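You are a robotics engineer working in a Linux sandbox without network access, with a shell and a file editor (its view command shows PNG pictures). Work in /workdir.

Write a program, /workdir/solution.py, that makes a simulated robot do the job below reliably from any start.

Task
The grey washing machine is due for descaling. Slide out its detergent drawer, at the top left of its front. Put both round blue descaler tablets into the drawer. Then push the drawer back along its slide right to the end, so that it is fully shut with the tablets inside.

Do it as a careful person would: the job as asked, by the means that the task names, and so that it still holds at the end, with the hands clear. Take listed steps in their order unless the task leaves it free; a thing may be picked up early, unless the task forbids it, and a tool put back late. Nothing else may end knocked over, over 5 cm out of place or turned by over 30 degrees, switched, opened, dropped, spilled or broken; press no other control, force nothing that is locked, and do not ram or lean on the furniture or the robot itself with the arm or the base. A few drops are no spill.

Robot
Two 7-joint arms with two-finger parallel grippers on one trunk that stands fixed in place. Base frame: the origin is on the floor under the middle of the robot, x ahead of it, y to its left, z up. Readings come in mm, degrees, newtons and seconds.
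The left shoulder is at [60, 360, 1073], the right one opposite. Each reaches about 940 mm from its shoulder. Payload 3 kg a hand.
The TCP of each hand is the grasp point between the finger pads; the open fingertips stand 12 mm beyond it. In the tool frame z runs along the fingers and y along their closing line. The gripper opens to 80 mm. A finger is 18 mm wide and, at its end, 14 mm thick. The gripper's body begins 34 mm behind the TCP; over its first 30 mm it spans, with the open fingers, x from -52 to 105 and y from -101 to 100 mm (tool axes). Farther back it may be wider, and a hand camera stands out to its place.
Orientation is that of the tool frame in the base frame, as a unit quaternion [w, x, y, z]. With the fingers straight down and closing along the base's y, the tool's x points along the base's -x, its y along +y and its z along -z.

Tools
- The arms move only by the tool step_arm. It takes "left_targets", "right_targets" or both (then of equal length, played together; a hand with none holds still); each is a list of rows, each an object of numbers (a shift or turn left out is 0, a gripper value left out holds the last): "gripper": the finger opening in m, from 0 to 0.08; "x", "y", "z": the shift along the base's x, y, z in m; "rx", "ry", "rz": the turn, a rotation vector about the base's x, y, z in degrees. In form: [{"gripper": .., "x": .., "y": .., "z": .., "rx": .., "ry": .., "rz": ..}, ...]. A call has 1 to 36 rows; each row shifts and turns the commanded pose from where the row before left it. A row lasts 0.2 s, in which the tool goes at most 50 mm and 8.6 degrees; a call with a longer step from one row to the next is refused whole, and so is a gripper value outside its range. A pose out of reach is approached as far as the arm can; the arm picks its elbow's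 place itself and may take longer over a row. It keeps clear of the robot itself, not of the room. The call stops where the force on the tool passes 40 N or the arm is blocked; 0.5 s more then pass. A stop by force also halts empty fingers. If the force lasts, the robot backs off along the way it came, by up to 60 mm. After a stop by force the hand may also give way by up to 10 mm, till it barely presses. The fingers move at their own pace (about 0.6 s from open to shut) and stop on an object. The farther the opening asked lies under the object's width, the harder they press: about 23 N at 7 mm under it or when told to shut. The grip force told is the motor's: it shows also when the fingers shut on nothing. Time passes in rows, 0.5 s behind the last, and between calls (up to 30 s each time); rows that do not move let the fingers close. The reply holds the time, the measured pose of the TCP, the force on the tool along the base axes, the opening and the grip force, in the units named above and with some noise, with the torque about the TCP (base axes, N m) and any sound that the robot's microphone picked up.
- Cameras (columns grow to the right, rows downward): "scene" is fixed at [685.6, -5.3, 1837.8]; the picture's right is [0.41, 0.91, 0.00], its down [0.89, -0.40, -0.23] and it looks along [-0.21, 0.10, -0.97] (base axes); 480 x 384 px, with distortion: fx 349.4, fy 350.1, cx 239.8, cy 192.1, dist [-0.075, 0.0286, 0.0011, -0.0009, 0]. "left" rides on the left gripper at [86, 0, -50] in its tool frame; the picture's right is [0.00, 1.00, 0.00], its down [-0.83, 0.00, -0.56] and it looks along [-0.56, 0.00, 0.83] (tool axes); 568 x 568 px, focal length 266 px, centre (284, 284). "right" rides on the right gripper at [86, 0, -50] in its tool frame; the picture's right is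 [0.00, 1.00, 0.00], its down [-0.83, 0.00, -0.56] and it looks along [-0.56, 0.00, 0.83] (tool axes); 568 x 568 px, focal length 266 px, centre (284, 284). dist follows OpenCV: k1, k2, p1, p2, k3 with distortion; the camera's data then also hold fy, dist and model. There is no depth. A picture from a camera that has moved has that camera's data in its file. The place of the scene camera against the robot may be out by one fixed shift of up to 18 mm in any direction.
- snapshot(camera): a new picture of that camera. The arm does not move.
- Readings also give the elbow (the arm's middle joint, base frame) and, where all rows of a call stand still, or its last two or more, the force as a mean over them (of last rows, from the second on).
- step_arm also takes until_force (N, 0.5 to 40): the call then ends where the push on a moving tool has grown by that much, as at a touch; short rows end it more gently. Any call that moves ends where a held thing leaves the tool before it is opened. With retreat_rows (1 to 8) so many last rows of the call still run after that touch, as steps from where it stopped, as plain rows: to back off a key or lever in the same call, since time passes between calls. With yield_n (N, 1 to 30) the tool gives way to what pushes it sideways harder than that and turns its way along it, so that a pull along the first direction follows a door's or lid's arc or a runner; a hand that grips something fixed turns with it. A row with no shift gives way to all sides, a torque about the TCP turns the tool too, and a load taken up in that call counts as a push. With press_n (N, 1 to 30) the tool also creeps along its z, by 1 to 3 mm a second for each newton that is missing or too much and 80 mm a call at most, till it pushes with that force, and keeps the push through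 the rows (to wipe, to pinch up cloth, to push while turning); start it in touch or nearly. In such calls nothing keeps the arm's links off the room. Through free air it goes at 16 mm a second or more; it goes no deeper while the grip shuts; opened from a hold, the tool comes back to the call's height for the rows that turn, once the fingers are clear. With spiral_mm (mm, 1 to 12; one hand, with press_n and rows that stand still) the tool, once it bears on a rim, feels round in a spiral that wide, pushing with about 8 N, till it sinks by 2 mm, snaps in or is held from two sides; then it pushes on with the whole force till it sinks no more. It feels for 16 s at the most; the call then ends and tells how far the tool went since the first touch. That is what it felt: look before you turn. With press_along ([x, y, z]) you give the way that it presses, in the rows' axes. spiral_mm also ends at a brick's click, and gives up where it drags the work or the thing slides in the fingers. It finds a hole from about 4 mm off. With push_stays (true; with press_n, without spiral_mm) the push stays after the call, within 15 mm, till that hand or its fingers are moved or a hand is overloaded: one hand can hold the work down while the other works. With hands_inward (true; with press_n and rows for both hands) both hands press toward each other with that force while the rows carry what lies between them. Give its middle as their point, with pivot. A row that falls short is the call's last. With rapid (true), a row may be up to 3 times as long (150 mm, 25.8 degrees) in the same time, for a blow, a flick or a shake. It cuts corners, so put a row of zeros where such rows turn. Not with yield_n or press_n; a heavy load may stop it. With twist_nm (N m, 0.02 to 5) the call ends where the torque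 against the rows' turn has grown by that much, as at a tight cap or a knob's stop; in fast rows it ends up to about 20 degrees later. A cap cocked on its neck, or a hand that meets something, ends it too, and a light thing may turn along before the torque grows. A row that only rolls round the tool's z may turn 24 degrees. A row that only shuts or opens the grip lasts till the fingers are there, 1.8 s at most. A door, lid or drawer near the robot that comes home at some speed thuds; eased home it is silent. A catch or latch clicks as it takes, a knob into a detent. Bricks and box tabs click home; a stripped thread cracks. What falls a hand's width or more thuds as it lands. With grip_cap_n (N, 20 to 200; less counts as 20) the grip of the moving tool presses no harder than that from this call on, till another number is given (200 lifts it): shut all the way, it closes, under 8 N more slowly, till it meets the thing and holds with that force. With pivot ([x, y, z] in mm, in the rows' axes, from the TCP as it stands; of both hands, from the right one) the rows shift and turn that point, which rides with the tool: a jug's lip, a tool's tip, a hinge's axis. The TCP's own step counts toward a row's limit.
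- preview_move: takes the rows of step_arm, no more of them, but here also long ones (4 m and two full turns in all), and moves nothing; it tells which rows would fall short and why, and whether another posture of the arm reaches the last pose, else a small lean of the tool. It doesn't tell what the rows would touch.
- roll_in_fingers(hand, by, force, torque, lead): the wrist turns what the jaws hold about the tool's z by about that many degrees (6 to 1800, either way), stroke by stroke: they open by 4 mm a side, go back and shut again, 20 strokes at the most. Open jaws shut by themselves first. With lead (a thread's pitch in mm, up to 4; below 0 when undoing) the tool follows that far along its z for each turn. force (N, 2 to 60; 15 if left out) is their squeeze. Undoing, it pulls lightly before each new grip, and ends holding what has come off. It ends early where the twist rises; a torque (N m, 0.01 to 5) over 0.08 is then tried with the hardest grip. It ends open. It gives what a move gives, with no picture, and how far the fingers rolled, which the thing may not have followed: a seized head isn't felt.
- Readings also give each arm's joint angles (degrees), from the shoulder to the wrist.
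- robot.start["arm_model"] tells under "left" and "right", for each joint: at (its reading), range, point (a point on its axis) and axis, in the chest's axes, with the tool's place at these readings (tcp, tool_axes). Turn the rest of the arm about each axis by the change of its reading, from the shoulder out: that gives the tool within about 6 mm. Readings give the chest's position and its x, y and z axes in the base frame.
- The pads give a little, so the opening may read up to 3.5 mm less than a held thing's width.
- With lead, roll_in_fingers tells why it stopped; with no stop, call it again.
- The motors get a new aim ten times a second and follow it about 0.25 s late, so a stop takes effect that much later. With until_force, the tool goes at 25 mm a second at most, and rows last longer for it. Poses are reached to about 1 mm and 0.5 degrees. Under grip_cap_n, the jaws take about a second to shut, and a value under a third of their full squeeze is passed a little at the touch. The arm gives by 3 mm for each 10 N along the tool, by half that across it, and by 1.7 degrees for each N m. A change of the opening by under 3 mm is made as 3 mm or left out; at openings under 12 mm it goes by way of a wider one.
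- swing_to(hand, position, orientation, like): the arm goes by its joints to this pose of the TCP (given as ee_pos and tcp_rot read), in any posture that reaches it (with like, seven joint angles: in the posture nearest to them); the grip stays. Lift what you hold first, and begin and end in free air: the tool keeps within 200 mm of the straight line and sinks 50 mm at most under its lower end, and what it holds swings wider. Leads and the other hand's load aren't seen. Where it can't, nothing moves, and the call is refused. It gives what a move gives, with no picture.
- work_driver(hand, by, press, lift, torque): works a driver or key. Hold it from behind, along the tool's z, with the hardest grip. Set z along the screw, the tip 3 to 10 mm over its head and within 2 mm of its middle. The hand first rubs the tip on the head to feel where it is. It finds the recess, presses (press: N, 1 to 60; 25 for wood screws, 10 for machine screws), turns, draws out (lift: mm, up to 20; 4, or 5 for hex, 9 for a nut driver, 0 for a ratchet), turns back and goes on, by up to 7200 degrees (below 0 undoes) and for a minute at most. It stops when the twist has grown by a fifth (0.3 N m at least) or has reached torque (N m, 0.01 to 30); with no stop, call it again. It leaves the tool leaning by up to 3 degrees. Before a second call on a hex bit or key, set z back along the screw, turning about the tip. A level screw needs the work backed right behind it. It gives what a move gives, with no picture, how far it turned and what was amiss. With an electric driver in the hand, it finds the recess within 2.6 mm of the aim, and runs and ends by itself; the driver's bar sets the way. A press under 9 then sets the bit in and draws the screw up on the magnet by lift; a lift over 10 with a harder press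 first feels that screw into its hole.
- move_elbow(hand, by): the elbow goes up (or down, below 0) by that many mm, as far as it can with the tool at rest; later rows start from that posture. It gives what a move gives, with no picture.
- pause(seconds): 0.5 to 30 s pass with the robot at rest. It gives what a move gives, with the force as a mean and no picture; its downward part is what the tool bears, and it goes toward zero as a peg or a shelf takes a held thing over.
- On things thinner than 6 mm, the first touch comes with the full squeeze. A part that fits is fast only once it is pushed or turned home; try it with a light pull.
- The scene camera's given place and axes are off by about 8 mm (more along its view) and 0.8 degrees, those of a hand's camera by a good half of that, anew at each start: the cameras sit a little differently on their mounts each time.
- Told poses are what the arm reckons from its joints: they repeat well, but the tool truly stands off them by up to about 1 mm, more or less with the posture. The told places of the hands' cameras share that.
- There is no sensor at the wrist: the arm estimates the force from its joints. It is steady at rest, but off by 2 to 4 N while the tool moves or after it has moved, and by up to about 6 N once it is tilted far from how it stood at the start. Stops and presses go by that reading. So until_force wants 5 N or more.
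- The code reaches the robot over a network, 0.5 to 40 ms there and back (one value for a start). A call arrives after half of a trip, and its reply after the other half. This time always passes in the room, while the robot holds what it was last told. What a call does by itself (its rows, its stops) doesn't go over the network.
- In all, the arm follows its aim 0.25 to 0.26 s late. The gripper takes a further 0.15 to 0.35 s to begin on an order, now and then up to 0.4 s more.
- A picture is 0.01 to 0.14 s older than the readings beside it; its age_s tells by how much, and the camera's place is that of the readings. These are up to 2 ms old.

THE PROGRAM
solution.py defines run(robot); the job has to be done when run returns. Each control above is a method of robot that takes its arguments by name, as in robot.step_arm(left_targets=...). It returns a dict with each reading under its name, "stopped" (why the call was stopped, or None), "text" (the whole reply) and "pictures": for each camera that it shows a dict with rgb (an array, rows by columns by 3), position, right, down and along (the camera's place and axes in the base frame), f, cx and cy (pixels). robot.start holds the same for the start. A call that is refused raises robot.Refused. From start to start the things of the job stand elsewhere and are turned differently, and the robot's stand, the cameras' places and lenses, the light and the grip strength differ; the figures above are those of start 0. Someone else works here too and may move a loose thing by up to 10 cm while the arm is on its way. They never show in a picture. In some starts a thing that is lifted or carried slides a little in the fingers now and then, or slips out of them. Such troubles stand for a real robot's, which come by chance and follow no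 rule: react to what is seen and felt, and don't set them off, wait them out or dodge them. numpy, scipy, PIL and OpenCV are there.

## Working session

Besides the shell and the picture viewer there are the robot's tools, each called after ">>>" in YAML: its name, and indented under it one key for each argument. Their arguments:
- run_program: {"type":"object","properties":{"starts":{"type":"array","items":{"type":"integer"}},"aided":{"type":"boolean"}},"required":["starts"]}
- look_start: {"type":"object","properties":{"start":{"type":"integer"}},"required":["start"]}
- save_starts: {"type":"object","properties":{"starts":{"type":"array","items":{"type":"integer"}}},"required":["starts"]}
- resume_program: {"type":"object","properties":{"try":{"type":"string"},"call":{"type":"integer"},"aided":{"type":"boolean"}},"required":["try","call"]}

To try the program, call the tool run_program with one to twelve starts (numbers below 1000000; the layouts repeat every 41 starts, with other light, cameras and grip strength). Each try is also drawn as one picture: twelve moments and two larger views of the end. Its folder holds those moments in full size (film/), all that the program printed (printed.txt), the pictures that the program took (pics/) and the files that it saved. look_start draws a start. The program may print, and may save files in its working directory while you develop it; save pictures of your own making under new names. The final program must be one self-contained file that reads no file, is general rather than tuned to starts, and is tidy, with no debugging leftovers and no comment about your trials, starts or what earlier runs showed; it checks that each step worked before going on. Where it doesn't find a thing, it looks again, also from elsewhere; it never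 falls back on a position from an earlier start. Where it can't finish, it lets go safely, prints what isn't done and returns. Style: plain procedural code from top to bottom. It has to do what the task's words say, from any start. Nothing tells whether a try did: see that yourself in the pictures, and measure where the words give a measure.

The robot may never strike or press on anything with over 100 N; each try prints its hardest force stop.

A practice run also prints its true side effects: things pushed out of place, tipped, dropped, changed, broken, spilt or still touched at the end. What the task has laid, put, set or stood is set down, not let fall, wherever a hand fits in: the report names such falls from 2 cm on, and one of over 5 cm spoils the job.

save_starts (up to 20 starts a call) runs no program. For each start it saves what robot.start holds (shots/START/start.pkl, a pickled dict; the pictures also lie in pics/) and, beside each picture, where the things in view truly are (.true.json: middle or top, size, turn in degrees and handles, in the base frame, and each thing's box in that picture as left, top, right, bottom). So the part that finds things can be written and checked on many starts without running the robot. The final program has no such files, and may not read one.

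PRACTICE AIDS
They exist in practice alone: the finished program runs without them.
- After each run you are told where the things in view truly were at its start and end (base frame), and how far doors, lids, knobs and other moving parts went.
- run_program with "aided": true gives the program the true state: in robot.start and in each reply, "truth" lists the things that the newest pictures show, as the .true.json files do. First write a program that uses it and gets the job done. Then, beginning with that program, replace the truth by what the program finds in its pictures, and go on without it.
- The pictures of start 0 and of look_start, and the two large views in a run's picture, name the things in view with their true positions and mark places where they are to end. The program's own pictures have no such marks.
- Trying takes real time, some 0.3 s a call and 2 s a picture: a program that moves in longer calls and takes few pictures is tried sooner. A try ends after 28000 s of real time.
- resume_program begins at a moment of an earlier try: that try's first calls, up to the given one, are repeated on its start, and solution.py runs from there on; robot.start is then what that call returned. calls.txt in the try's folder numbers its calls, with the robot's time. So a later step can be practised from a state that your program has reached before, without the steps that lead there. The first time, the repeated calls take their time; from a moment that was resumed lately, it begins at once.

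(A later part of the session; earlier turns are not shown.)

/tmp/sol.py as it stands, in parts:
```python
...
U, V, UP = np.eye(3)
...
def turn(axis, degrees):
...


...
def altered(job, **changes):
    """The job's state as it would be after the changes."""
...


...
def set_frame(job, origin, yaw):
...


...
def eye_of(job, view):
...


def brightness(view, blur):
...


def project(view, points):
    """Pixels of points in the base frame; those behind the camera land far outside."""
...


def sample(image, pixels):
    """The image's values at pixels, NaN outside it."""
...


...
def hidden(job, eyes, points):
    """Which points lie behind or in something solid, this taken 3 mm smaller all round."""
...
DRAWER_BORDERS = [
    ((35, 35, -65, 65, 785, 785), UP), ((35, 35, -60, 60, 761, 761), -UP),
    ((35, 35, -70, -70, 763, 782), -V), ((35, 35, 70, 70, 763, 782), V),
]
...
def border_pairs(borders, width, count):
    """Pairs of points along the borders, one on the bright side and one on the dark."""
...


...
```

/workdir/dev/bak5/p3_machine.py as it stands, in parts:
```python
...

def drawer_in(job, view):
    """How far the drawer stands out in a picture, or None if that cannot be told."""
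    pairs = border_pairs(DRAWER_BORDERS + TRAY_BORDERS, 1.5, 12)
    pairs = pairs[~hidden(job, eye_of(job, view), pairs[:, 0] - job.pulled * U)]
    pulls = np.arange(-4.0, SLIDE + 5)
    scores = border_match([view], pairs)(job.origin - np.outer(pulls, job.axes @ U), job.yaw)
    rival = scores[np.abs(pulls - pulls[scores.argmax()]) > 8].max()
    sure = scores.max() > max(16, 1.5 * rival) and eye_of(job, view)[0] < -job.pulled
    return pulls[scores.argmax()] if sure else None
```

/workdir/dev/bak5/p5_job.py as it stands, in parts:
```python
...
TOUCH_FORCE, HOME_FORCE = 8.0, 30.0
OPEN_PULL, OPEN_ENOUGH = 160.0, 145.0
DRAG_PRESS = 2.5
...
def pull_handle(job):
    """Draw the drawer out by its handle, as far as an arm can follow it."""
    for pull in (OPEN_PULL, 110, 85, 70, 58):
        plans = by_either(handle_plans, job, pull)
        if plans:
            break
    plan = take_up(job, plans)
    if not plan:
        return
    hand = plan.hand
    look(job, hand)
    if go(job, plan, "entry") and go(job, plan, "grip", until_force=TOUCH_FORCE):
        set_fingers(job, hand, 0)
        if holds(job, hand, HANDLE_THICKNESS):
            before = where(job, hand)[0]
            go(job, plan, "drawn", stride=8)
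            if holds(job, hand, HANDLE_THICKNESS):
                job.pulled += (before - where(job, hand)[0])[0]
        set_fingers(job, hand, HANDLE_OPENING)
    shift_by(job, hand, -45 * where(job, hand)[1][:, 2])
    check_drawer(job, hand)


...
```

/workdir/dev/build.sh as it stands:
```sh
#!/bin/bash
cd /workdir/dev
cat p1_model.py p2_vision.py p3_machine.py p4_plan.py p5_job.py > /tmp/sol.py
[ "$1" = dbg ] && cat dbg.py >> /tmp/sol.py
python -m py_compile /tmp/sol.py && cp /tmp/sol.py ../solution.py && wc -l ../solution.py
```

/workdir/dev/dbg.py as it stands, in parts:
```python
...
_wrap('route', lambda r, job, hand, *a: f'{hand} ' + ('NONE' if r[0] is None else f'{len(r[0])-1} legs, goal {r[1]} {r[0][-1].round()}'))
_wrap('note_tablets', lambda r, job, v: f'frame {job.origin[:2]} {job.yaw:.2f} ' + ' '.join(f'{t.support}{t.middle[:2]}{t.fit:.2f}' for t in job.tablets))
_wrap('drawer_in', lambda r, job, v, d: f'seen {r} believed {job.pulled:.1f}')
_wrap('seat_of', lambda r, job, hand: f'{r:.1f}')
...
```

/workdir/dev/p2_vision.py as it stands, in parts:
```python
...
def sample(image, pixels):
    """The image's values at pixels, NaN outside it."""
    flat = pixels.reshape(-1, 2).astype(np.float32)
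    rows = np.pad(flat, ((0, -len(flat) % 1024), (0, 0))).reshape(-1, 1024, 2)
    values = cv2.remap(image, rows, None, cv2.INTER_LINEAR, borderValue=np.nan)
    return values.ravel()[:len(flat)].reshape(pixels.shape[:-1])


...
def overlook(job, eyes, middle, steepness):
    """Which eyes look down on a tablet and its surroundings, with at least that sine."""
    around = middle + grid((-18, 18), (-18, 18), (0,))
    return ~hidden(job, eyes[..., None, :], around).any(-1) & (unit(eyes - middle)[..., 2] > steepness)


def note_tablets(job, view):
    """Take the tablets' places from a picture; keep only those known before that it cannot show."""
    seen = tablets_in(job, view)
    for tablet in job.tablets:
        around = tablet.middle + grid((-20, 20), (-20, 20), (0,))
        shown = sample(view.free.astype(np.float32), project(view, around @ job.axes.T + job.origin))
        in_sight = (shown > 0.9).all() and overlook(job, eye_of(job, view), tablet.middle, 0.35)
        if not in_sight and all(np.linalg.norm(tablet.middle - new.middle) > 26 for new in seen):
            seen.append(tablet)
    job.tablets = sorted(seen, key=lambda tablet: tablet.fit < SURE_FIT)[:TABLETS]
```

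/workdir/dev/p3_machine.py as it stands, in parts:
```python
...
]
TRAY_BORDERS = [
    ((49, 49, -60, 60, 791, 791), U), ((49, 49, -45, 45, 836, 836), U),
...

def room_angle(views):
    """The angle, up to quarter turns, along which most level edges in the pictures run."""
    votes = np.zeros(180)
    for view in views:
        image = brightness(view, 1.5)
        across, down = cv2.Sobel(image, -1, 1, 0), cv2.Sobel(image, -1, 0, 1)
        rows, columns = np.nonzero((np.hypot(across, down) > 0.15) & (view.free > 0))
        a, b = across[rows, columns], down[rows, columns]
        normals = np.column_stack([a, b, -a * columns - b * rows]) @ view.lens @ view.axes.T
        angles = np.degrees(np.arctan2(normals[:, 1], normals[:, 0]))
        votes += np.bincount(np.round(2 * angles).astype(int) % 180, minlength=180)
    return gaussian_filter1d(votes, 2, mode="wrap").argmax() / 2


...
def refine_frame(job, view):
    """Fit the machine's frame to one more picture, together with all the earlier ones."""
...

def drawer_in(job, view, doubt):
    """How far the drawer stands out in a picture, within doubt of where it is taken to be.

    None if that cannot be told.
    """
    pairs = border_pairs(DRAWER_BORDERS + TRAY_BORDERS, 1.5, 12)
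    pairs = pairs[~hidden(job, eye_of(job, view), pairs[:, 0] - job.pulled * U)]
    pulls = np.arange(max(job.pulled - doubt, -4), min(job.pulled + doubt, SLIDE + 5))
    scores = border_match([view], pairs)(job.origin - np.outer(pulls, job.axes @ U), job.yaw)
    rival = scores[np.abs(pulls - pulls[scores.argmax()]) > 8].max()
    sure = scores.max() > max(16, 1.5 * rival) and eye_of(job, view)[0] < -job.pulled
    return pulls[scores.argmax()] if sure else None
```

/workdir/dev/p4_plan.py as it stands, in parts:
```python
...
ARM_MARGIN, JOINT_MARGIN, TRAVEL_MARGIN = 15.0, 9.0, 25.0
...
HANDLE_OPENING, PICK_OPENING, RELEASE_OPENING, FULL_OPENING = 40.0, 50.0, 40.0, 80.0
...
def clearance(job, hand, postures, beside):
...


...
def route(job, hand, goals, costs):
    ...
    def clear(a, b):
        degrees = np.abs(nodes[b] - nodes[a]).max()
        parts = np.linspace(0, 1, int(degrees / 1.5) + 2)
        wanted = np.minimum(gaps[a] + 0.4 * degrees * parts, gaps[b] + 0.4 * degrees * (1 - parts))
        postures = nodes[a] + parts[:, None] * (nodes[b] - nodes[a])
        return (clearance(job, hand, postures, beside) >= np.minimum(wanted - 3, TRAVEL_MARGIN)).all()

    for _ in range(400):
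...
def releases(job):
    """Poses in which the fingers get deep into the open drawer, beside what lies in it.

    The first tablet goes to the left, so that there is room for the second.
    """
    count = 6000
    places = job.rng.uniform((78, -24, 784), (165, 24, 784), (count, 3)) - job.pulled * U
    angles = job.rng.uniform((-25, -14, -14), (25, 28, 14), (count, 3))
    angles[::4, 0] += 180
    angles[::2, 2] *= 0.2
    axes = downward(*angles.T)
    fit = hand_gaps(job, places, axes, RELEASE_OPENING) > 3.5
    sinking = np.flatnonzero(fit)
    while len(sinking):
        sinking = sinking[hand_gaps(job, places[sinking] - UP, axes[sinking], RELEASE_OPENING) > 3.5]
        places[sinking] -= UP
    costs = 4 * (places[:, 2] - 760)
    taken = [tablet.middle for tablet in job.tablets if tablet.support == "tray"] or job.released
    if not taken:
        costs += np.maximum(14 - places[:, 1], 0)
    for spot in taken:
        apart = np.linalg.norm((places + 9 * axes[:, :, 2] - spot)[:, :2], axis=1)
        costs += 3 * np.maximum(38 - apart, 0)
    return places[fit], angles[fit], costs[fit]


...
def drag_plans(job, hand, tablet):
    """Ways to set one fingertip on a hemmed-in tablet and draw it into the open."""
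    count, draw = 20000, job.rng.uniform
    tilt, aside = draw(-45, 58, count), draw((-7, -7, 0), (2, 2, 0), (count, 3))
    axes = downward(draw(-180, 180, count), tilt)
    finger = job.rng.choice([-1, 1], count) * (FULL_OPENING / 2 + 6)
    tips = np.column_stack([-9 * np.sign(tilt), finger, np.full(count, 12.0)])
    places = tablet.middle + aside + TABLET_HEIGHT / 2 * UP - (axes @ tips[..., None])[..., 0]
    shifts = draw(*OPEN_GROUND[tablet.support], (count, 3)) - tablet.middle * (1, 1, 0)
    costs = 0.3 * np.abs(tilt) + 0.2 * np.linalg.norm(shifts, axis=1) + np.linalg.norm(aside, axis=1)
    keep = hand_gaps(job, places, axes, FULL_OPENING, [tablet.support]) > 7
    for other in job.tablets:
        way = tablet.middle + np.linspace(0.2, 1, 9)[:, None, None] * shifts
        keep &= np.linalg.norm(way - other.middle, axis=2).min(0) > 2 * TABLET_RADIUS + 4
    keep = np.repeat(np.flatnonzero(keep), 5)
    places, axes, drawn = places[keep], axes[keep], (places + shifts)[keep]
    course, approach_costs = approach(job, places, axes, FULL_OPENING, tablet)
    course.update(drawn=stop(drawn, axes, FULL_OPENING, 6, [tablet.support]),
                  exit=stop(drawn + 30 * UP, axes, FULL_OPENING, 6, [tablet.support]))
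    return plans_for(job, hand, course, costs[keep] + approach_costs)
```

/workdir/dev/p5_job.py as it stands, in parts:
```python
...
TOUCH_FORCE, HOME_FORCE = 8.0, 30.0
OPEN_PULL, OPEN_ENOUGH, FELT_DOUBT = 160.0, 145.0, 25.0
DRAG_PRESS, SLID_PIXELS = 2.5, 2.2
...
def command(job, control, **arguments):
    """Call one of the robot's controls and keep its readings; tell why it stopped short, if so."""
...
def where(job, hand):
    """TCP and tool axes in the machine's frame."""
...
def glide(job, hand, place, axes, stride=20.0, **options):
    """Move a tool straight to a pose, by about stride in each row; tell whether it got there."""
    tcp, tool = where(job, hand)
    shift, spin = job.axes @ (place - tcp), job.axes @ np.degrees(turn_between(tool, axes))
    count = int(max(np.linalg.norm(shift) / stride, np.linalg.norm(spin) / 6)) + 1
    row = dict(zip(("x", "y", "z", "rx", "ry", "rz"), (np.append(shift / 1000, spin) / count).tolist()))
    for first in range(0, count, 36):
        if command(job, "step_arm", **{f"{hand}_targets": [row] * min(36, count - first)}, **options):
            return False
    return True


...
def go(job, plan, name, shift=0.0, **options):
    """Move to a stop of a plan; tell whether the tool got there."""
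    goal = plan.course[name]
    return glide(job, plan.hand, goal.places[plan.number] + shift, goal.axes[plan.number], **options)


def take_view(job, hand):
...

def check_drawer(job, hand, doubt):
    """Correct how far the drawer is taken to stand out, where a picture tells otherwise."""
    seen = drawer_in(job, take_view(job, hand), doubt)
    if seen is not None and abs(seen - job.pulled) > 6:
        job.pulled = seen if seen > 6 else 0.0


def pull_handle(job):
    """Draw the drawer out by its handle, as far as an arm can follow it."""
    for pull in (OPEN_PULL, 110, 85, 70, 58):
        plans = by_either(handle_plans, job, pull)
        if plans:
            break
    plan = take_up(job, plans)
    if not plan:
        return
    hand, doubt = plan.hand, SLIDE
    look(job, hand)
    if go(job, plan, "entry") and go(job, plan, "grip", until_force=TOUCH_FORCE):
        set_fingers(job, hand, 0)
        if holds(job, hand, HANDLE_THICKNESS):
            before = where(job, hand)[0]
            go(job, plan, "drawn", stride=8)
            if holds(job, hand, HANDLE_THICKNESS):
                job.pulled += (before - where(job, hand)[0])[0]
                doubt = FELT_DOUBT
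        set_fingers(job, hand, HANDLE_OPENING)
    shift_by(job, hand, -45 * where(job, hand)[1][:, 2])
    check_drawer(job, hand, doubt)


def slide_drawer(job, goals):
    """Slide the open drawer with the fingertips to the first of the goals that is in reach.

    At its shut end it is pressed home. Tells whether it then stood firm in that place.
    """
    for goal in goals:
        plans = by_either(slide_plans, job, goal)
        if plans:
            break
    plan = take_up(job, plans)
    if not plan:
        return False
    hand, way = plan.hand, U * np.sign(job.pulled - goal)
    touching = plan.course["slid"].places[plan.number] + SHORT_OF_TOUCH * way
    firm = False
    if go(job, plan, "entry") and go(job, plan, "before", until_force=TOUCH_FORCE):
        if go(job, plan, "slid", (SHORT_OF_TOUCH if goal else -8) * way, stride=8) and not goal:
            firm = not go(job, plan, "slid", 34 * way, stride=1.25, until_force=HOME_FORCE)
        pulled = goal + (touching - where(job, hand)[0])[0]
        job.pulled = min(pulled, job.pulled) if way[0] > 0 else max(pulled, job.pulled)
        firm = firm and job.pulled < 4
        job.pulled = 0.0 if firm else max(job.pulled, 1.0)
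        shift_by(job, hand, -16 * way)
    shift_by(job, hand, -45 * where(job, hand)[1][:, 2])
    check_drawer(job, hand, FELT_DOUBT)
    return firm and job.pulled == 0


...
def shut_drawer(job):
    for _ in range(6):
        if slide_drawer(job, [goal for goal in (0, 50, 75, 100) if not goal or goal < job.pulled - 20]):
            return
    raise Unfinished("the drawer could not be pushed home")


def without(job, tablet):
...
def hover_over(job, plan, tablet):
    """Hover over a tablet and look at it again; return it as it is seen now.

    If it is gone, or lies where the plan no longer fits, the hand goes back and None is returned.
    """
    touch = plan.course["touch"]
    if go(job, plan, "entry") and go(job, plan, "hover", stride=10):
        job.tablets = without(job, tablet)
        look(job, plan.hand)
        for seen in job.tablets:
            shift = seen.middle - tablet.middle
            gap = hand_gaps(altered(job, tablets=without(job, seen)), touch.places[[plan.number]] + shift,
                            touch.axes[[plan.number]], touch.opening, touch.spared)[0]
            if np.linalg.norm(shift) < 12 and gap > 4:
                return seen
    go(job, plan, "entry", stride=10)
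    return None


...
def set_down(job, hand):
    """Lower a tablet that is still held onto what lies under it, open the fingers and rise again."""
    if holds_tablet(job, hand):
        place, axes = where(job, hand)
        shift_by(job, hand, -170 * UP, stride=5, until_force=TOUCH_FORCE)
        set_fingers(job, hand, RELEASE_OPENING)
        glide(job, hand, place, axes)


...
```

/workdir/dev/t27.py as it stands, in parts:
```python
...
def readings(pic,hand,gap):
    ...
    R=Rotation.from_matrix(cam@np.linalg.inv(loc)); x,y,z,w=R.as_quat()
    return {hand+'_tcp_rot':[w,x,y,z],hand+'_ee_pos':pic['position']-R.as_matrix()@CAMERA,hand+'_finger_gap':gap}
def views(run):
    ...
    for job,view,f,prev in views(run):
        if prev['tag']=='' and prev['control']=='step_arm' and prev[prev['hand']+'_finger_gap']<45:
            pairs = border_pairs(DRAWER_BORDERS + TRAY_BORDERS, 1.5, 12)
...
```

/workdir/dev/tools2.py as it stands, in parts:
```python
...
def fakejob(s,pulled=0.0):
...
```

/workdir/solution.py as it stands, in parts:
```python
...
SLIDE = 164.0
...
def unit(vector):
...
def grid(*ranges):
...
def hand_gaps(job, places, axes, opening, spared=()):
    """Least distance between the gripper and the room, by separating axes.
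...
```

View /tmp/m196.png

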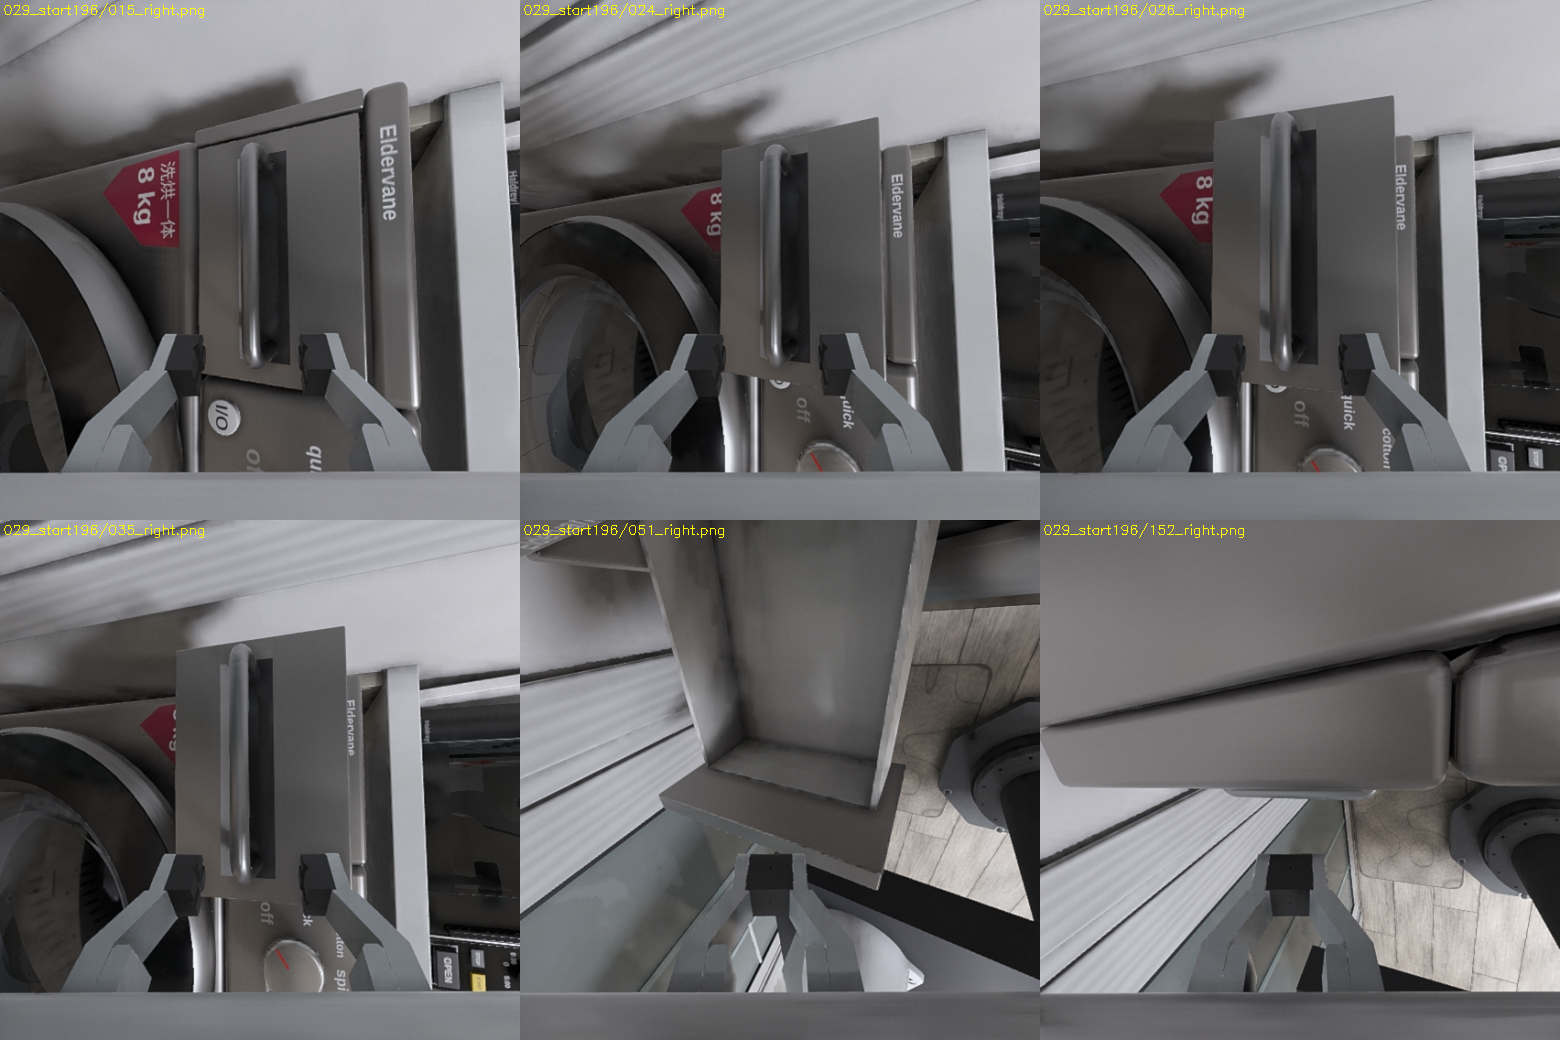

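```bash
cd /workdir; grep -H drawer_in runs/02[0-9]_*/trace.txt runs/01[6-9]_*/trace.txt | sed 's/runs\///; s/\/trace.txt//; s/\[drawer_in[^]]*\]//' | awk '{printf "%s %s/%s | ", $1, substr($3,1,5), $5; if (NR%5==0) print ""}'; echo; export OMP_NUM_THREADS=1; python dev/t27.py runs/029_* runs/023_* 2>&1 | cut -c1-150
```

```text
022_start100: 155.0/161.1 | 022_start100: 29.0/0.0 | 022_start100: -3.0/0.0 | 022_start101: None/160.0 | 022_start101: -3.0/0.0 | 
022_start103: None/157.8 | 022_start103: -1.0/0.0 | 022_start104: None/159.5 | 022_start104: -3.0/0.0 | 022_start105: None/157.3 | 
022_start105: None/0.0 | 022_start106: None/157.7 | 022_start106: None/0.0 | 022_start107: None/159.2 | 022_start107: 2.0/0.0 | 
022_start109: 159.0/159.9 | 023_start109: 158.6/159.7 | 023_start109: -2.0/0.0 | 023_start123: None/110.1 | 023_start123: None/158.8 | 
023_start123: None/0.0 | 023_start125: 112.0/111.1 | 023_start125: None/158.3 | 023_start125: None/0.0 | 023_start131: 151.6/157.6 | 
023_start131: 0.0/0.0 | 023_start143: None/158.6 | 023_start143: -4.0/0.0 | 023_start158: None/159.9 | 029_start103: None/159.6 | 
029_start103: -2.0/0.0 | 029_start158: None/159.5 | 029_start158: 1.0/0.0 | 029_start175: 159.2/158.2 | 029_start175: -2.0/0.0 | 
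029_start196: 49.30/70.3 | 029_start196: None/83.7 | 029_start196: None/157.2 | 016_start43: 109.0/108.9 | 016_start43: 158.0/157.7 | 
016_start43: 47.0/0.0 | 016_start43: None/0.0 | 016_start48: None/158.4 | 016_start48: -3.0/0.0 | 016_start55: None/160.5 | 
016_start55: -1.0/0.0 | 016_start61: None/160.1 | 016_start61: 1.0/0.0 | 016_start74: None/157.8 | 016_start74: -1.0/0.0 | 
016_start82: 110.0/110.2 | 016_start82: 158.0/157.9 | 016_start82: 34.0/0.0 | 016_start82: 1.0/0.0 | 
029_start103/pics/018_left.png believed 160 pairs 48 best 155.0 26.0 rival 18.2 at belief 25.9 [-248.7  -91.4  793. ]
029_start103/pics/148_left.png believed 0 pairs 48 best -2.0 25.3 rival 9.4 at belief 25.3 [-72.6 -83.7 869.3]
029_start158/pics/019_left.png believed 159 pairs 48 best 163.0 27.6 rival 21.7 at belief 27.6 [-264.8  -95.3  793.7]
029_start158/pics/153_left.png believed 159 pairs 36 best -2.0 6.2 rival 4.5 at belief 0.0 [-42.  -39.1 950.4]
029_start158/pics/220_left.png believed 0 pairs 48 best 2.0 32.5 rival 7.4 at belief 32.5 [-47.6 -72.8 919.8]
029_start175/pics/016_left.png believed 158 pairs 48 best 159.0 26.5 rival 16.9 at belief 26.5 [-261.6  -85.2  796.7]
029_start175/pics/169_left.png believed 0 pairs 48 best -1.0 30.8 rival 14.2 at belief 30.8 [-92.8 -80.1 873.3]
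029_start196/pics/024_right.png believed 70 pairs 60 best 47.0 28.6 rival 15.8 at belief 8.9 [-193.3  -10.8  830. ]
029_start196/pics/035_right.png believed 84 pairs 60 best 56.0 20.6 rival 18.2 at belief 3.1 [-214.3  -14.3  814. ]
029_start196/pics/051_right.png believed 157 pairs 36 best 116.0 10.1 rival 6.4 at belief 4.7 [  3.9 -82.6 920.2]
029_start196/pics/082_left.png believed 157 pairs 36 best 13.0 1.9 rival 1.7 at belief 0.0 [-26.3 -14.1 946.3]
Traceback (most recent call last):
  File "/workdir/dev/t27.py", line 24, in <module>
    sc = border_match([view], pairs)(job.origin - np.outer(pulls, job.axes @ U), job.yaw)
  File "/workdir/dev/p3_machine.py", line 58, in match
    values = sample(image, project(view, points))
  File "/workdir/dev/p2_vision.py", line 48, in sample
    values = cv2.remap(image, rows, None, cv2.INTER_LINEAR, borderValue=np.nan)
cv2.error: OpenCV(4.12.0) /io/opencv/modules/imgproc/src/imgwarp.cpp:1703: error: (-215:Assertion failed) !_map1.empty() in function 'remap'
```

```bash
cd /workdir; export OMP_NUM_THREADS=1; cat > dev/t34.py <<'E'
import sys; A=sys.argv[1:]; sys.argv=sys.argv[:1]
exec(open('dev/t27.py').read())
D=[]
for run in A:
  try:
    for job,view,f,prev in views(run):
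        h=prev['hand']
        if prev['tag']=='' and prev['control']=='step_arm' and (prev[h+'_finger_gap']<5 or 37<prev[h+'_finger_gap']<45) and np.linalg.norm(eye_of(job,view)[1])<200:
            D.append((f,job.pulled,job.origin,job.yaw,view))
  except Exception as e: print(run,repr(e)[:80])
pickle.dump([(f,p,o,y,vars(v)) for f,p,o,y,v in D],open('/tmp/drawerviews.pkl','wb')); print(len(D))
for f,p,o,y,v in D: print(f[5:],round(p),(turn(UP,y).T@(v.place-o)).round())
E
python dev/t34.py runs/016_* runs/022_* runs/023_* runs/029_*
```

```text
57
016_start43/pics/019_right.png 109 [-143. -121.  789.]
016_start43/pics/035_right.png 158 [-169.  -81.  908.]
016_start43/pics/131_right.png 0 [   7. -120.  910.]
016_start43/pics/140_right.png 0 [ 29. -91. 929.]
016_start48/pics/022_right.png 158 [-266. -117.  799.]
016_start48/pics/168_right.png 0 [-53. -40. 940.]
016_start55/pics/020_left.png 161 [-263.  -88.  793.]
016_start55/pics/172_left.png 0 [-67.  43. 920.]
016_start61/pics/021_left.png 160 [-256.  -90.  793.]
016_start61/pics/208_left.png 0 [-75.  14. 915.]
016_start74/pics/019_left.png 158 [-255.  -76.  798.]
016_start74/pics/156_left.png 0 [-112.    1.  867.]
016_start82/pics/019_right.png 110 [-143. -116.  791.]
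016_start82/pics/035_right.png 158 [-154.  -43.  931.]
016_start82/pics/154_right.png 0 [  28. -102.  916.]
016_start82/pics/163_right.png 0 [-29. -46. 936.]
022_start100/pics/023_right.png 161 [-240.  -76.  791.]
022_start100/pics/100_right.png 0 [-115.    3.  821.]
022_start100/pics/111_right.png 0 [-82. -69. 867.]
022_start101/pics/020_left.png 160 [-257.  -84.  797.]
022_start101/pics/139_right.png 0 [ -52. -100.  860.]
022_start103/pics/018_left.png 158 [-247.  -90.  795.]
022_start103/pics/171_left.png 0 [-23.  17. 938.]
022_start104/pics/020_left.png 159 [-261.  -92.  794.]
022_start104/pics/130_right.png 0 [-106.  -33.  868.]
022_start105/pics/020_left.png 157 [-259.  -90.  798.]
022_start105/pics/093_left.png 0 [  2. -11. 949.]
022_start106/pics/020_left.png 158 [-260.  -94.  791.]
022_start106/pics/110_left.png 0 [-14. -40. 949.]
022_start107/pics/020_right.png 159 [-246. -126.  786.]
022_start107/pics/115_right.png 0 [-86. -82. 859.]
022_start109/pics/019_left.png 160 [-261.  -90.  801.]
023_start109/pics/019_left.png 160 [-261.  -89.  801.]
023_start109/pics/176_left.png 0 [-29. -16. 942.]
023_start123/pics/019_right.png 110 [-161. -138.  802.]
023_start123/pics/036_right.png 159 [-156.  -48.  936.]
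023_start123/pics/136_right.png 0 [ -29. -130.  882.]
023_start125/pics/021_right.png 111 [-158. -119.  797.]
023_start125/pics/037_right.png 158 [-154.  -48.  937.]
023_start125/pics/183_right.png 0 [ 34. -69. 939.]
023_start131/pics/020_left.png 158 [-261.  -93.  794.]
023_start131/pics/144_left.png 0 [-24.  31. 948.]
023_start143/pics/018_left.png 159 [-259.  -84.  798.]
023_start143/pics/163_left.png 0 [-117.  -38.  841.]
023_start158/pics/019_left.png 160 [-265.  -94.  793.]
029_start103/pics/018_left.png 160 [-249.  -91.  793.]
029_start103/pics/148_left.png 0 [-73. -84. 869.]
029_start158/pics/019_left.png 159 [-265.  -95.  794.]
029_start158/pics/153_left.png 159 [-42. -39. 950.]
029_start158/pics/220_left.png 0 [-48. -73. 920.]
029_start175/pics/016_left.png 158 [-262.  -85.  797.]
029_start175/pics/169_left.png 0 [-93. -80. 873.]
029_start196/pics/024_right.png 70 [-193.  -11.  830.]
029_start196/pics/035_right.png 84 [-214.  -14.  814.]
029_start196/pics/051_right.png 157 [  4. -83. 920.]
029_start196/pics/082_left.png 157 [-26. -14. 946.]
029_start196/pics/152_right.png 0 [ 63. -80. 925.]
```

```bash
cd /workdir; export OMP_NUM_THREADS=1; cat > dev/t35.py <<'E'
exec(open('dev/tools2.py').read())
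np.set_printoptions(precision=1,suppress=True,linewidth=200)
D=pickle.load(open('/tmp/drawerviews.pkl','rb'))
E=[((35,35,-75,75,836,836),UP),((49,49,-75,75,836,836),U),((35,35,-75,75,722,722),UP),
   ((35,35,84,84,730,828),V),((35,35,-84,-84,730,828),V),
   ((35, 35, -65, 65, 785, 785), UP), ((35, 35, -60, 60, 761, 761), -UP),
   ((35, 35, -70, -70, 763, 782), -V), ((35, 35, 70, 70, 763, 782), V),((57, 57, -60, 60, 791, 791), -U)]
job=fakejob(0)
def scores(job,view,pulls,W=1.0,K=12):
    pairs=border_pairs(E,W,12).reshape(len(E),12,2,3)
    img=np.where(view.free>0,brightness(view,1.0),np.nan); eye=eye_of(job,view); out=[]
    for p in pulls:
        pts=pairs-p*U; val=sample(img,project(view,pts@job.axes.T+job.origin))
        c=np.nan_to_num(np.tanh(K*(val[...,0]-val[...,1])))*~hidden(altered(job,pulled=p),eye,pts.mean(2))
        out.append(np.abs(c.sum(1)))
    return np.array(out)
pulls=np.arange(-4.,169)
for f,p,o,y,v in D:
    view=SimpleNamespace(**v); set_frame(job,o,y); job.tablets=[]
    if '196/pics/035' in f: p=104.7
    S=scores(job,view,pulls); sc=S.sum(1); b=pulls[sc.argmax()]
    rival=sc[np.abs(pulls-b)>8].max()
    print(f[5:27],f'{p:4.0f} best {b:4.0f} {sc.max():3.0f} rival {rival:3.0f} belief {sc[np.abs(pulls-p)<5].max():3.0f}','BAD' if abs(b-p)>7 else '   ',S[sc.argmax()].round().astype(int))
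E
python dev/t35.py
```

```text
016_start43/pics/019_r  109 best  109  48 rival  26 belief  48     [ 6  0  1  8  7  8  4 12  2  0]
016_start43/pics/035_r  158 best  158  49 rival  25 belief  49     [7 7 4 3 1 7 9 9 3 0]
016_start43/pics/131_r    0 best    2  29 rival  24 belief  29     [8 0 1 0 7 2 4 7 1 0]
016_start43/pics/140_r    0 best   13  22 rival  18 belief  18 BAD [1 8 0 0 2 2 1 3 5 0]
016_start48/pics/022_r  158 best  159  44 rival  35 belief  44     [ 1  0  3  1 12  9  3 11  3  0]
016_start48/pics/168_r    0 best   -1  56 rival  46 belief  56     [12  0  1  1  9 11  9 12  1  0]
016_start55/pics/020_l  161 best  160  49 rival  40 belief  49     [ 7  0  0  3  9  3 12 12  2  0]
016_start55/pics/172_l    0 best    1  67 rival  42 belief  67     [12  0  4 12  9  1 10  6 12  0]
016_start61/pics/021_l  160 best  159  49 rival  41 belief  49     [ 9  0  0  3  7  2 12 12  3  0]
016_start61/pics/208_l    0 best    2  64 rival  37 belief  64     [12  0  4 12  9  0 12  4 10  0]
016_start74/pics/019_l  158 best  157  47 rival  37 belief  47     [ 6  5  0  4  4  5  9 12  2  0]
016_start74/pics/156_l    0 best   10  61 rival  54 belief  54 BAD [10  0  5 12 11  2  8  2 11  0]
016_start82/pics/019_r  110 best  111  52 rival  26 belief  52     [ 8  0  1  7 10 10  1 12  3  0]
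016_start82/pics/035_r  158 best  157  54 rival  19 belief  54     [ 4  6  7  2 11  5  8 10  2  0]
016_start82/pics/154_r    0 best    2  22 rival  19 belief  22     [2 0 0 1 8 1 1 8 1 0]
016_start82/pics/163_r    0 best    2  45 rival  33 belief  45     [12  0  0  4  4  9  8  6  1  0]
022_start100/pics/023_  161 best  164  46 rival  38 belief  46     [ 9  0  4  9  2  8  3 11  1  0]
022_start100/pics/100_    0 best    0  69 rival  61 belief  69     [11  0 10 12 11  5  8  5  8  0]
022_start100/pics/111_    0 best   -1  51 rival  37 belief  51     [ 8  0  1  1  9  1 11 12  7  0]
022_start101/pics/020_  160 best  160  49 rival  30 belief  49     [ 5  5  1  5  6  4  8 12  3  0]
022_start101/pics/139_    0 best   -1  47 rival  28 belief  47     [11  0  3  1 12  1  7  6  6  0]
022_start103/pics/018_  158 best  154  52 rival  39 belief  52     [11  0  0  0 12  2 12 12  3  0]
022_start103/pics/171_    0 best    0  64 rival  34 belief  64     [12  0  3 12  9  3 11  4 10  0]
022_start104/pics/020_  159 best  159  48 rival  34 belief  48     [ 3  0  0  4 11  3 12 11  3  0]
022_start104/pics/130_    0 best    0  62 rival  50 belief  62     [ 8  0  1 11 12  0 10 11  9  0]
022_start105/pics/020_  157 best  160  46 rival  43 belief  46     [ 6  2  1  5  2  4 11 12  3  0]
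022_start105/pics/093_    0 best    3  31 rival  23 belief  31     [3 0 1 7 7 2 6 3 1 0]
022_start106/pics/020_  158 best   -2  38 rival  34 belief  32 BAD [ 1  0  4  1 12 10  9  1  0  0]
022_start106/pics/110_    0 best    2  39 rival  33 belief  39     [12  0  1  7  0  5  4  4  6  0]
022_start107/pics/020_  159 best  161  53 rival  32 belief  53     [ 9  0  4  9  9  7  1 10  3  0]
022_start107/pics/115_    0 best    3  46 rival  37 belief  46     [ 9  0  3  4  2  1  7 12  7  0]
022_start109/pics/019_  160 best  162  55 rival  36 belief  55     [ 5  3  1  5 12  3 10 12  3  0]
023_start109/pics/019_  160 best  162  54 rival  41 belief  54     [ 4  3  3  4 12  4 10 12  2  0]
023_start109/pics/176_    0 best   -2  69 rival  35 belief  69     [12  0  1 10 10 10  8 11  5  0]
023_start123/pics/019_  110 best  114  54 rival  30 belief  54     [10  0  3  7  8  8  4 10  4  0]
023_start123/pics/036_  159 best  159  46 rival  22 belief  46     [ 4  3  3  1 10  5  4 10  5  0]
023_start123/pics/136_    0 best    3  38 rival  27 belief  38     [10  0  1  2 11  2  9  1  3  0]
023_start125/pics/021_  111 best  112  53 rival  31 belief  53     [11  0  1  7 10  9  1 12  3  0]
023_start125/pics/037_  158 best  158  43 rival  21 belief  43     [ 3  0  5  4 12  3  6  9  2  0]
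023_start125/pics/183_    0 best    0  17 rival  16 belief  17     [1 0 0 1 2 1 0 7 5 0]
023_start131/pics/020_  158 best  156  43 rival  32 belief  43     [10  0  1  4  5  3  6 11  2  0]
023_start131/pics/144_    0 best    0  56 rival  35 belief  56     [11  0  1 12  2  5  9  3 11  0]
023_start143/pics/018_  159 best  162  34 rival  33 belief  34     [7 0 0 4 1 4 6 8 4 0]
023_start143/pics/163_    0 best    8  65 rival  54 belief  57 BAD [10  0  9  6 12  3 11 10  5  0]
023_start158/pics/019_  160 best  157  48 rival  40 belief  48     [10  0  0  1 11  2 12 12  0  0]
029_start103/pics/018_  160 best  154  48 rival  31 belief  47     [11  0  0  0  6  3 12 12  4  0]
029_start103/pics/148_    0 best    1  54 rival  38 belief  54     [ 8  0  4  4 12  0 12  8  6  0]
029_start158/pics/019_  159 best  154  45 rival  42 belief  45     [10  0  0  0  7  2 12 12  2  0]
029_start158/pics/153_  159 best    1  19 rival  11 belief   0 BAD [6 0 0 0 7 1 0 5 0 0]
029_start158/pics/220_    0 best    2  71 rival  48 belief  71     [12  0  1  6  9 11 10 12  9  0]
029_start175/pics/016_  158 best  159  54 rival  44 belief  54     [ 6  2  1  4 10  3 12 12  3  0]
029_start175/pics/169_    0 best    2  48 rival  42 belief  48     [ 6  0  6  5  2  0 10 12  6  0]
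029_start196/pics/024_   70 best   42  45 rival  40 belief  40 BAD [ 8  1  0  3  1 11 12  8  1  0]
029_start196/pics/035_  105 best   99  47 rival  38 belief  42     [ 2  5  8  7  2  5 11  1  5  0]
029_start196/pics/051_  157 best  124  20 rival  20 belief  19 BAD [ 0  1  0  0 10  0  0  0  0  9]
029_start196/pics/082_  157 best   19  14 rival  14 belief   0 BAD [1 6 0 2 2 1 0 1 1 0]
029_start196/pics/152_    0 best   50  15 rival  10 belief   0 BAD [ 1  2  0  0  1  0  0  0  0 11]
```

```bash
cd /workdir; export OMP_NUM_THREADS=1; cat > dev/t35.py <<'E'
exec(open('dev/tools2.py').read())
np.set_printoptions(precision=1,suppress=True,linewidth=200)
D=pickle.load(open('/tmp/drawerviews.pkl','rb'))
E=DRAWER_BORDERS+[((35,35,-75,75,836,836),UP),((35,35,-75,75,722,722),UP),
   ((35,35,84,84,730,828),V),((35,35,-84,-84,730,828),V)]
job=fakejob(0)
pulls=np.arange(-4.,169)
for W,K,B,P in [(1,12,1,1),(1,12,1,2),(1,8,1,2),(1.5,8,1.2,2),(0.8,16,0.8,2),(1,12,1,3),(1,20,1,3)]:
  ratios=[];det=[];right=[];bests=[]
  for f,p,o,y,v in D:
    view=SimpleNamespace(**v); set_frame(job,o,y); job.tablets=[]
    if '196/pics/035' in f: p=104.7
    if eye_of(job,view)[0]>-p: continue
    pairs = border_pairs(E, W, 12).reshape(-1, 12, 2, 3) - pulls[:, None, None, None, None] * U
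    image = np.where(view.free > 0, brightness(view, B), np.nan)
    values = sample(image, project(view, pairs @ job.axes.T + job.origin))
    sc = (np.abs(np.nan_to_num(np.tanh(K * (values[..., 0] - values[..., 1]))).mean(2))**P).sum(1)
    at=lambda b: sc[np.abs(pulls-b)<6].max()/sc.max()
    ratios.append(at(p)); right.append(abs(pulls[sc.argmax()]-p)<8); bests.append(sc.max())
    det+= [at(b) for b in range(0,165,10) if abs(b-p)>25]
  det=np.array(det); r=np.sort(ratios)
  print(W,K,B,P,len(r),'lowest true ratios',r[:4].round(2).tolist(),'right',np.mean(right).round(2),'min best',np.sort(bests)[:3].round(2).tolist(),'detect',[(t,float((det<t).mean().round(2))) for t in (0.4,0.5,0.6,0.7)])
E
python dev/t35.py
```

```text
1 12 1 1 45 lowest true ratios [0.7900000214576721, 0.8700000047683716, 0.8899999856948853, 0.9100000262260437] right 0.91 min best [2.809999942779541, 3.1700000762939453, 3.240000009536743] detect [(0.4, 0.56), (0.5, 0.73), (0.6, 0.87), (0.7, 0.94)]
1 12 1 2 45 lowest true ratios [0.5899999737739563, 0.7099999785423279, 0.8199999928474426, 0.8500000238418579] right 0.89 min best [1.9500000476837158, 2.0, 2.0799999237060547] detect [(0.4, 0.73), (0.5, 0.86), (0.6, 0.92), (0.7, 0.94)]
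1 8 1 2 45 lowest true ratios [0.47999998927116394, 0.6899999976158142, 0.800000011920929, 0.800000011920929] right 0.91 min best [1.190000057220459, 1.4900000095367432, 1.6200000047683716] detect [(0.4, 0.77), (0.5, 0.87), (0.6, 0.92), (0.7, 0.95)]
1.5 8 1.2 2 45 lowest true ratios [0.6200000047683716, 0.75, 0.949999988079071, 0.9700000286102295] right 0.89 min best [1.8899999856948853, 1.9800000190734863, 2.069999933242798] detect [(0.4, 0.71), (0.5, 0.84), (0.6, 0.9), (0.7, 0.95)]
0.8 16 0.8 2 45 lowest true ratios [0.550000011920929, 0.8100000023841858, 0.8299999833106995, 0.8299999833106995] right 0.87 min best [2.0199999809265137, 2.0999999046325684, 2.1600000858306885] detect [(0.4, 0.74), (0.5, 0.86), (0.6, 0.91), (0.7, 0.95)]
1 12 1 3 45 lowest true ratios [0.38999998569488525, 0.6800000071525574, 0.8100000023841858, 0.8100000023841858] right 0.91 min best [1.2100000381469727, 1.4700000286102295, 1.649999976158142] detect [(0.4, 0.81), (0.5, 0.87), (0.6, 0.92), (0.7, 0.95)]
1 20 1 3 45 lowest true ratios [0.5799999833106995, 0.7400000095367432, 0.8500000238418579, 0.8600000143051147] right 0.87 min best [2.069999933242798, 2.0799999237060547, 2.2300000190734863] detect [(0.4, 0.77), (0.5, 0.86), (0.6, 0.91), (0.7, 0.95)]
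```

```bash
cd /workdir/dev; python - <<'E'
import re
def sub(path, old, new):
    s=open(path).read(); assert s.count(old)==1,(path,old,s.count(old)); open(path,'w').write(s.replace(old,new))
s=open('p3_machine.py').read()
a=s.index('TRAY_BORDERS = ['); b=s.index('def room_angle')
s=s[:a]+'''DRAWER_OUTLINE = [
    ((35, 35, -75, 75, 836, 836), UP), ((35, 35, -75, 75, 722, 722), UP),
    ((35, 35, -84, -84, 730, 828), V), ((35, 35, 84, 84, 730, 828), V),
]


'''+s[b:]
a=s.index('def drawer_in')
s=s[:a]+'''def drawer_in(job, view):
    """How far the drawer stands out: as it was felt, unless a picture of its front belies that."""
    if eye_of(job, view)[0] > -job.pulled:
        return job.pulled
    pulls = np.arange(0, SLIDE + 1)
    edges = border_pairs(DRAWER_BORDERS + DRAWER_OUTLINE, 1, 12).reshape(-1, 1, 12, 2, 3)
    points = (edges - pulls[:, None, None, None] * U) @ job.axes.T + job.origin
    values = sample(np.where(view.free > 0, brightness(view, 1), np.nan), project(view, points))
    scores = np.abs(np.nansum(np.tanh(12 * (values[..., 0] - values[..., 1])), 2)).sum(0)
    as_felt = scores[np.abs(pulls - job.pulled) < 6].max(initial=0)
    return pulls[scores.argmax()] if scores.max() > max(30, as_felt / 0.6) else job.pulled
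'''
open('p3_machine.py','w').write(s)
sub('p2_vision.py','(0, -len(flat) % 1024)','(0, 1024 - len(flat) % 1024)')
s=open('p5_job.py').read()
a=s.index('def check_drawer'); b=s.index('def pull_handle')
s=s[:a]+s[b:]
open('p5_job.py','w').write(s)
sub('p5_job.py','OPEN_PULL, OPEN_ENOUGH, FELT_DOUBT = 160.0, 145.0, 25.0','OPEN_PULL, OPEN_ENOUGH = 160.0, 145.0')
sub('p5_job.py','    hand, doubt = plan.hand, SLIDE\n','    hand = plan.hand\n')
sub('p5_job.py','                doubt = FELT_DOUBT\n','')
sub('p5_job.py','    check_drawer(job, hand, doubt)\n','    job.pulled = drawer_in(job, take_view(job, hand))\n')
sub('p5_job.py','    check_drawer(job, hand, FELT_DOUBT)\n','    job.pulled = drawer_in(job, take_view(job, hand))\n')
sub('dbg.py',"lambda r, job, v, d:","lambda r, job, v:")
E
cat > t36.py <<'E'
exec(open('dev/tools2.py').read())
D=pickle.load(open('/tmp/drawerviews.pkl','rb')); job=fakejob(0); n=c=w=0
for f,p,o,y,v in D:
    view=SimpleNamespace(**v); set_frame(job,o,y); job.tablets=[]
    if '196/pics/035' in f: p=104.7
    job.pulled=p; r=drawer_in(job,view)
    if r!=p: print('changed',f,p,r)
    for b in range(0,165,20):
        if abs(b-p)>25 and eye_of(job,view)[0]<-max(b,p):
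            job.pulled=b; r=drawer_in(job,view); n+=1; c+=abs(r-p)<10; w+= r!=b and abs(r-p)>=10
print(n,c,w)
print(sample(np.zeros((5,5),np.float32),np.zeros((1,0,2,2))).shape)
job.matches=[]; job.pulled=0; set_frame(job,o,y); view.place=job.origin+job.axes@np.array([300,-200,500.]); refine_frame(job,view); print(job.origin,o)
E
cd ..; export OMP_NUM_THREADS=1; python dev/t36.py; dev/build.sh; awk 'length>100 {print FILENAME": "FNR": "length}' dev/p*.py; python -m pyflakes solution.py 2>&1 | head
```

```text
212 166 9
(1, 0, 2)
[460.1 430.5   0. ] [460.1 430.5   0. ]
1301 ../solution.py
dev/p2_vision.py: 190: 103
dev/p2_vision.py: 198: 101
dev/p4_plan.py: 66: 102
dev/p4_plan.py: 254: 101
dev/p4_plan.py: 348: 101
dev/p5_job.py: 28: 104
dev/p5_job.py: 30: 102
dev/p5_job.py: 105: 101
dev/p5_job.py: 214: 104
dev/p5_job.py: 234: 106
dev/p5_job.py: 274: 101
python3.13: No module named pyflakes
```

```bash
cd /workdir/dev; python - <<'E'
def sub(path, old, new):
    s=open(path).read(); assert s.count(old)==1,(path,old,s.count(old)); open(path,'w').write(s.replace(old,new))
sub('p2_vision.py','''    return ~hidden(job, eyes[..., None, :], around).any(-1) & (unit(eyes - middle)[..., 2] > steepness)
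''','''    steep = unit(eyes - middle)[..., 2] > steepness
    return steep & ~hidden(job, eyes[..., None, :], around).any(-1)
''')
sub('p2_vision.py','''        around = tablet.middle + grid((-20, 20), (-20, 20), (0,))
        shown = sample(view.free.astype(np.float32), project(view, around @ job.axes.T + job.origin))
''','''        around = (tablet.middle + grid((-20, 20), (-20, 20), (0,))) @ job.axes.T + job.origin
        shown = sample(view.free.astype(np.float32), project(view, around))
''')
sub('p4_plan.py','''        postures = nodes[a] + parts[:, None] * (nodes[b] - nodes[a])
        return (clearance(job, hand, postures, beside) >= np.minimum(wanted - 3, TRAVEL_MARGIN)).all()
''','''        kept = clearance(job, hand, nodes[a] + parts[:, None] * (nodes[b] - nodes[a]), beside)
        return (kept >= np.minimum(wanted - 3, TRAVEL_MARGIN)).all()
''')
sub('p4_plan.py','''        sinking = sinking[hand_gaps(job, places[sinking] - UP, axes[sinking], RELEASE_OPENING) > 3.5]
''','''        gaps = hand_gaps(job, places[sinking] - UP, axes[sinking], RELEASE_OPENING)
        sinking = sinking[gaps > 3.5]
''')
sub('p4_plan.py','''    costs = 0.3 * np.abs(tilt) + 0.2 * np.linalg.norm(shifts, axis=1) + np.linalg.norm(aside, axis=1)
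''','''    costs = (0.3 * np.abs(tilt) + 0.2 * np.linalg.norm(shifts, axis=1)
             + np.linalg.norm(aside, axis=1))
''')
sub('p5_job.py','''    row = dict(zip(("x", "y", "z", "rx", "ry", "rz"), (np.append(shift / 1000, spin) / count).tolist()))
    for first in range(0, count, 36):
        if command(job, "step_arm", **{f"{hand}_targets": [row] * min(36, count - first)}, **options):
            return False
''','''    step = np.append(shift / 1000, spin) / count
    rows = [dict(zip(("x", "y", "z", "rx", "ry", "rz"), step.tolist()))] * count
    for first in range(0, count, 36):
        if command(job, "step_arm", **{f"{hand}_targets": rows[first:first + 36]}, **options):
            return False
''')
sub('p5_job.py','''    goal = plan.course[name]
    return glide(job, plan.hand, goal.places[plan.number] + shift, goal.axes[plan.number], **options)
''','''    goal, number = plan.course[name], plan.number
    return glide(job, plan.hand, goal.places[number] + shift, goal.axes[number], **options)
''')
sub('p5_job.py','''        if slide_drawer(job, [goal for goal in (0, 50, 75, 100) if not goal or goal < job.pulled - 20]):
''','''        if slide_drawer(job, [0] + [goal for goal in (50, 75, 100) if goal < job.pulled - 20]):
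''')
sub('p5_job.py','''    touch = plan.course["touch"]
    if go''','''    touch = plan.course["touch"]
    place, axes = touch.places[[plan.number]], touch.axes[[plan.number]]
    if go''')
sub('p5_job.py','''            shift = seen.middle - tablet.middle
            gap = hand_gaps(altered(job, tablets=without(job, seen)), touch.places[[plan.number]] + shift,
                            touch.axes[[plan.number]], touch.opening, touch.spared)[0]
''','''            shift, scene = seen.middle - tablet.middle, altered(job, tablets=without(job, seen))
            gap = hand_gaps(scene, place + shift, axes, touch.opening, touch.spared)[0]
''')
sub('p5_job.py','''    """Lower a tablet that is still held onto what lies under it, open the fingers and rise again."""''','''    """Lower a tablet that is still held onto what lies under it, let it go and rise again."""''')
E
cd ..; dev/build.sh; awk 'length>100 {print FILENAME": "FNR": "length}' dev/p*.py; python - <<'E'
import ast,re,collections
s=open('/workdir/solution.py').read(); t=ast.parse(s)
names=collections.Counter(n.id for n in ast.walk(t) if isinstance(n,ast.Name) and isinstance(n.ctx,ast.Load))
for n in t.body:
    if isinstance(n,(ast.FunctionDef,ast.ClassDef)): 
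        if not names[n.name]: print('unused',n.name)
        loads={x.id for x in ast.walk(n) if isinstance(x,ast.Name) and isinstance(x.ctx,ast.Load)}
        for x in ast.walk(n):
            if isinstance(x,ast.Name) and isinstance(x.ctx,ast.Store) and x.id not in loads and x.id!='_': print('local unused',n.name,x.id)
            if isinstance(x,ast.arg) and x.arg not in loads: print('arg unused',n.name,x.arg)
    elif isinstance(n,ast.Assign):
        for x in ast.walk(n):
            if isinstance(x,ast.Name) and isinstance(x.ctx,ast.Store) and not names[x.id]: print('unused',x.id)
    elif isinstance(n,(ast.Import,ast.ImportFrom)):
        for a in n.names:
            if not names[a.asname or a.name]: print('unused import',a.name)
E
grep -n -B3 -A2 '^# ---' solution.py | head -60
```

```text
1305 ../solution.py
unused run
71-    """The job cannot be carried on."""
72-
73-
74:# ---------------------------------------------------------------- geometry
75-
76-def unit(vector):
--
118-    return SimpleNamespace(**{**vars(job), **changes})
119-
120-
121:# ---------------------------------------------------------------- the arms' model
122-
123-def arm_model(job, hand):
--
253-    return np.minimum(postures - arm.limits[0], arm.limits[1] - postures).min(-1)
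254-
255-
256:# ---------------------------------------------------------------- seeing
257-
258-PAD_CORNER = np.array([9.0, 9.5, -4.0])
--
567-    return pulls[scores.argmax()] if scores.max() > max(30, as_felt / 0.6) else job.pulled
568-
569-
570:# ---------------------------------------------------------------- planning
571-
572-ARM_MARGIN, JOINT_MARGIN, TRAVEL_MARGIN = 15.0, 9.0, 25.0
--
927-    return plans_for(job, hand, course, costs[keep] + approach_costs)
928-
929-
930:# ---------------------------------------------------------------- moving
931-
932-TOUCH_FORCE, HOME_FORCE = 8.0, 30.0
--
1052-    return plan and look(job, plan.hand)
1053-
1054-
1055:# ---------------------------------------------------------------- the steps of the job
1056-
1057-def find_machine(job):
```

```bash
cd /workdir; dev/build.sh dbg
```

```text
1362 ../solution.py
```

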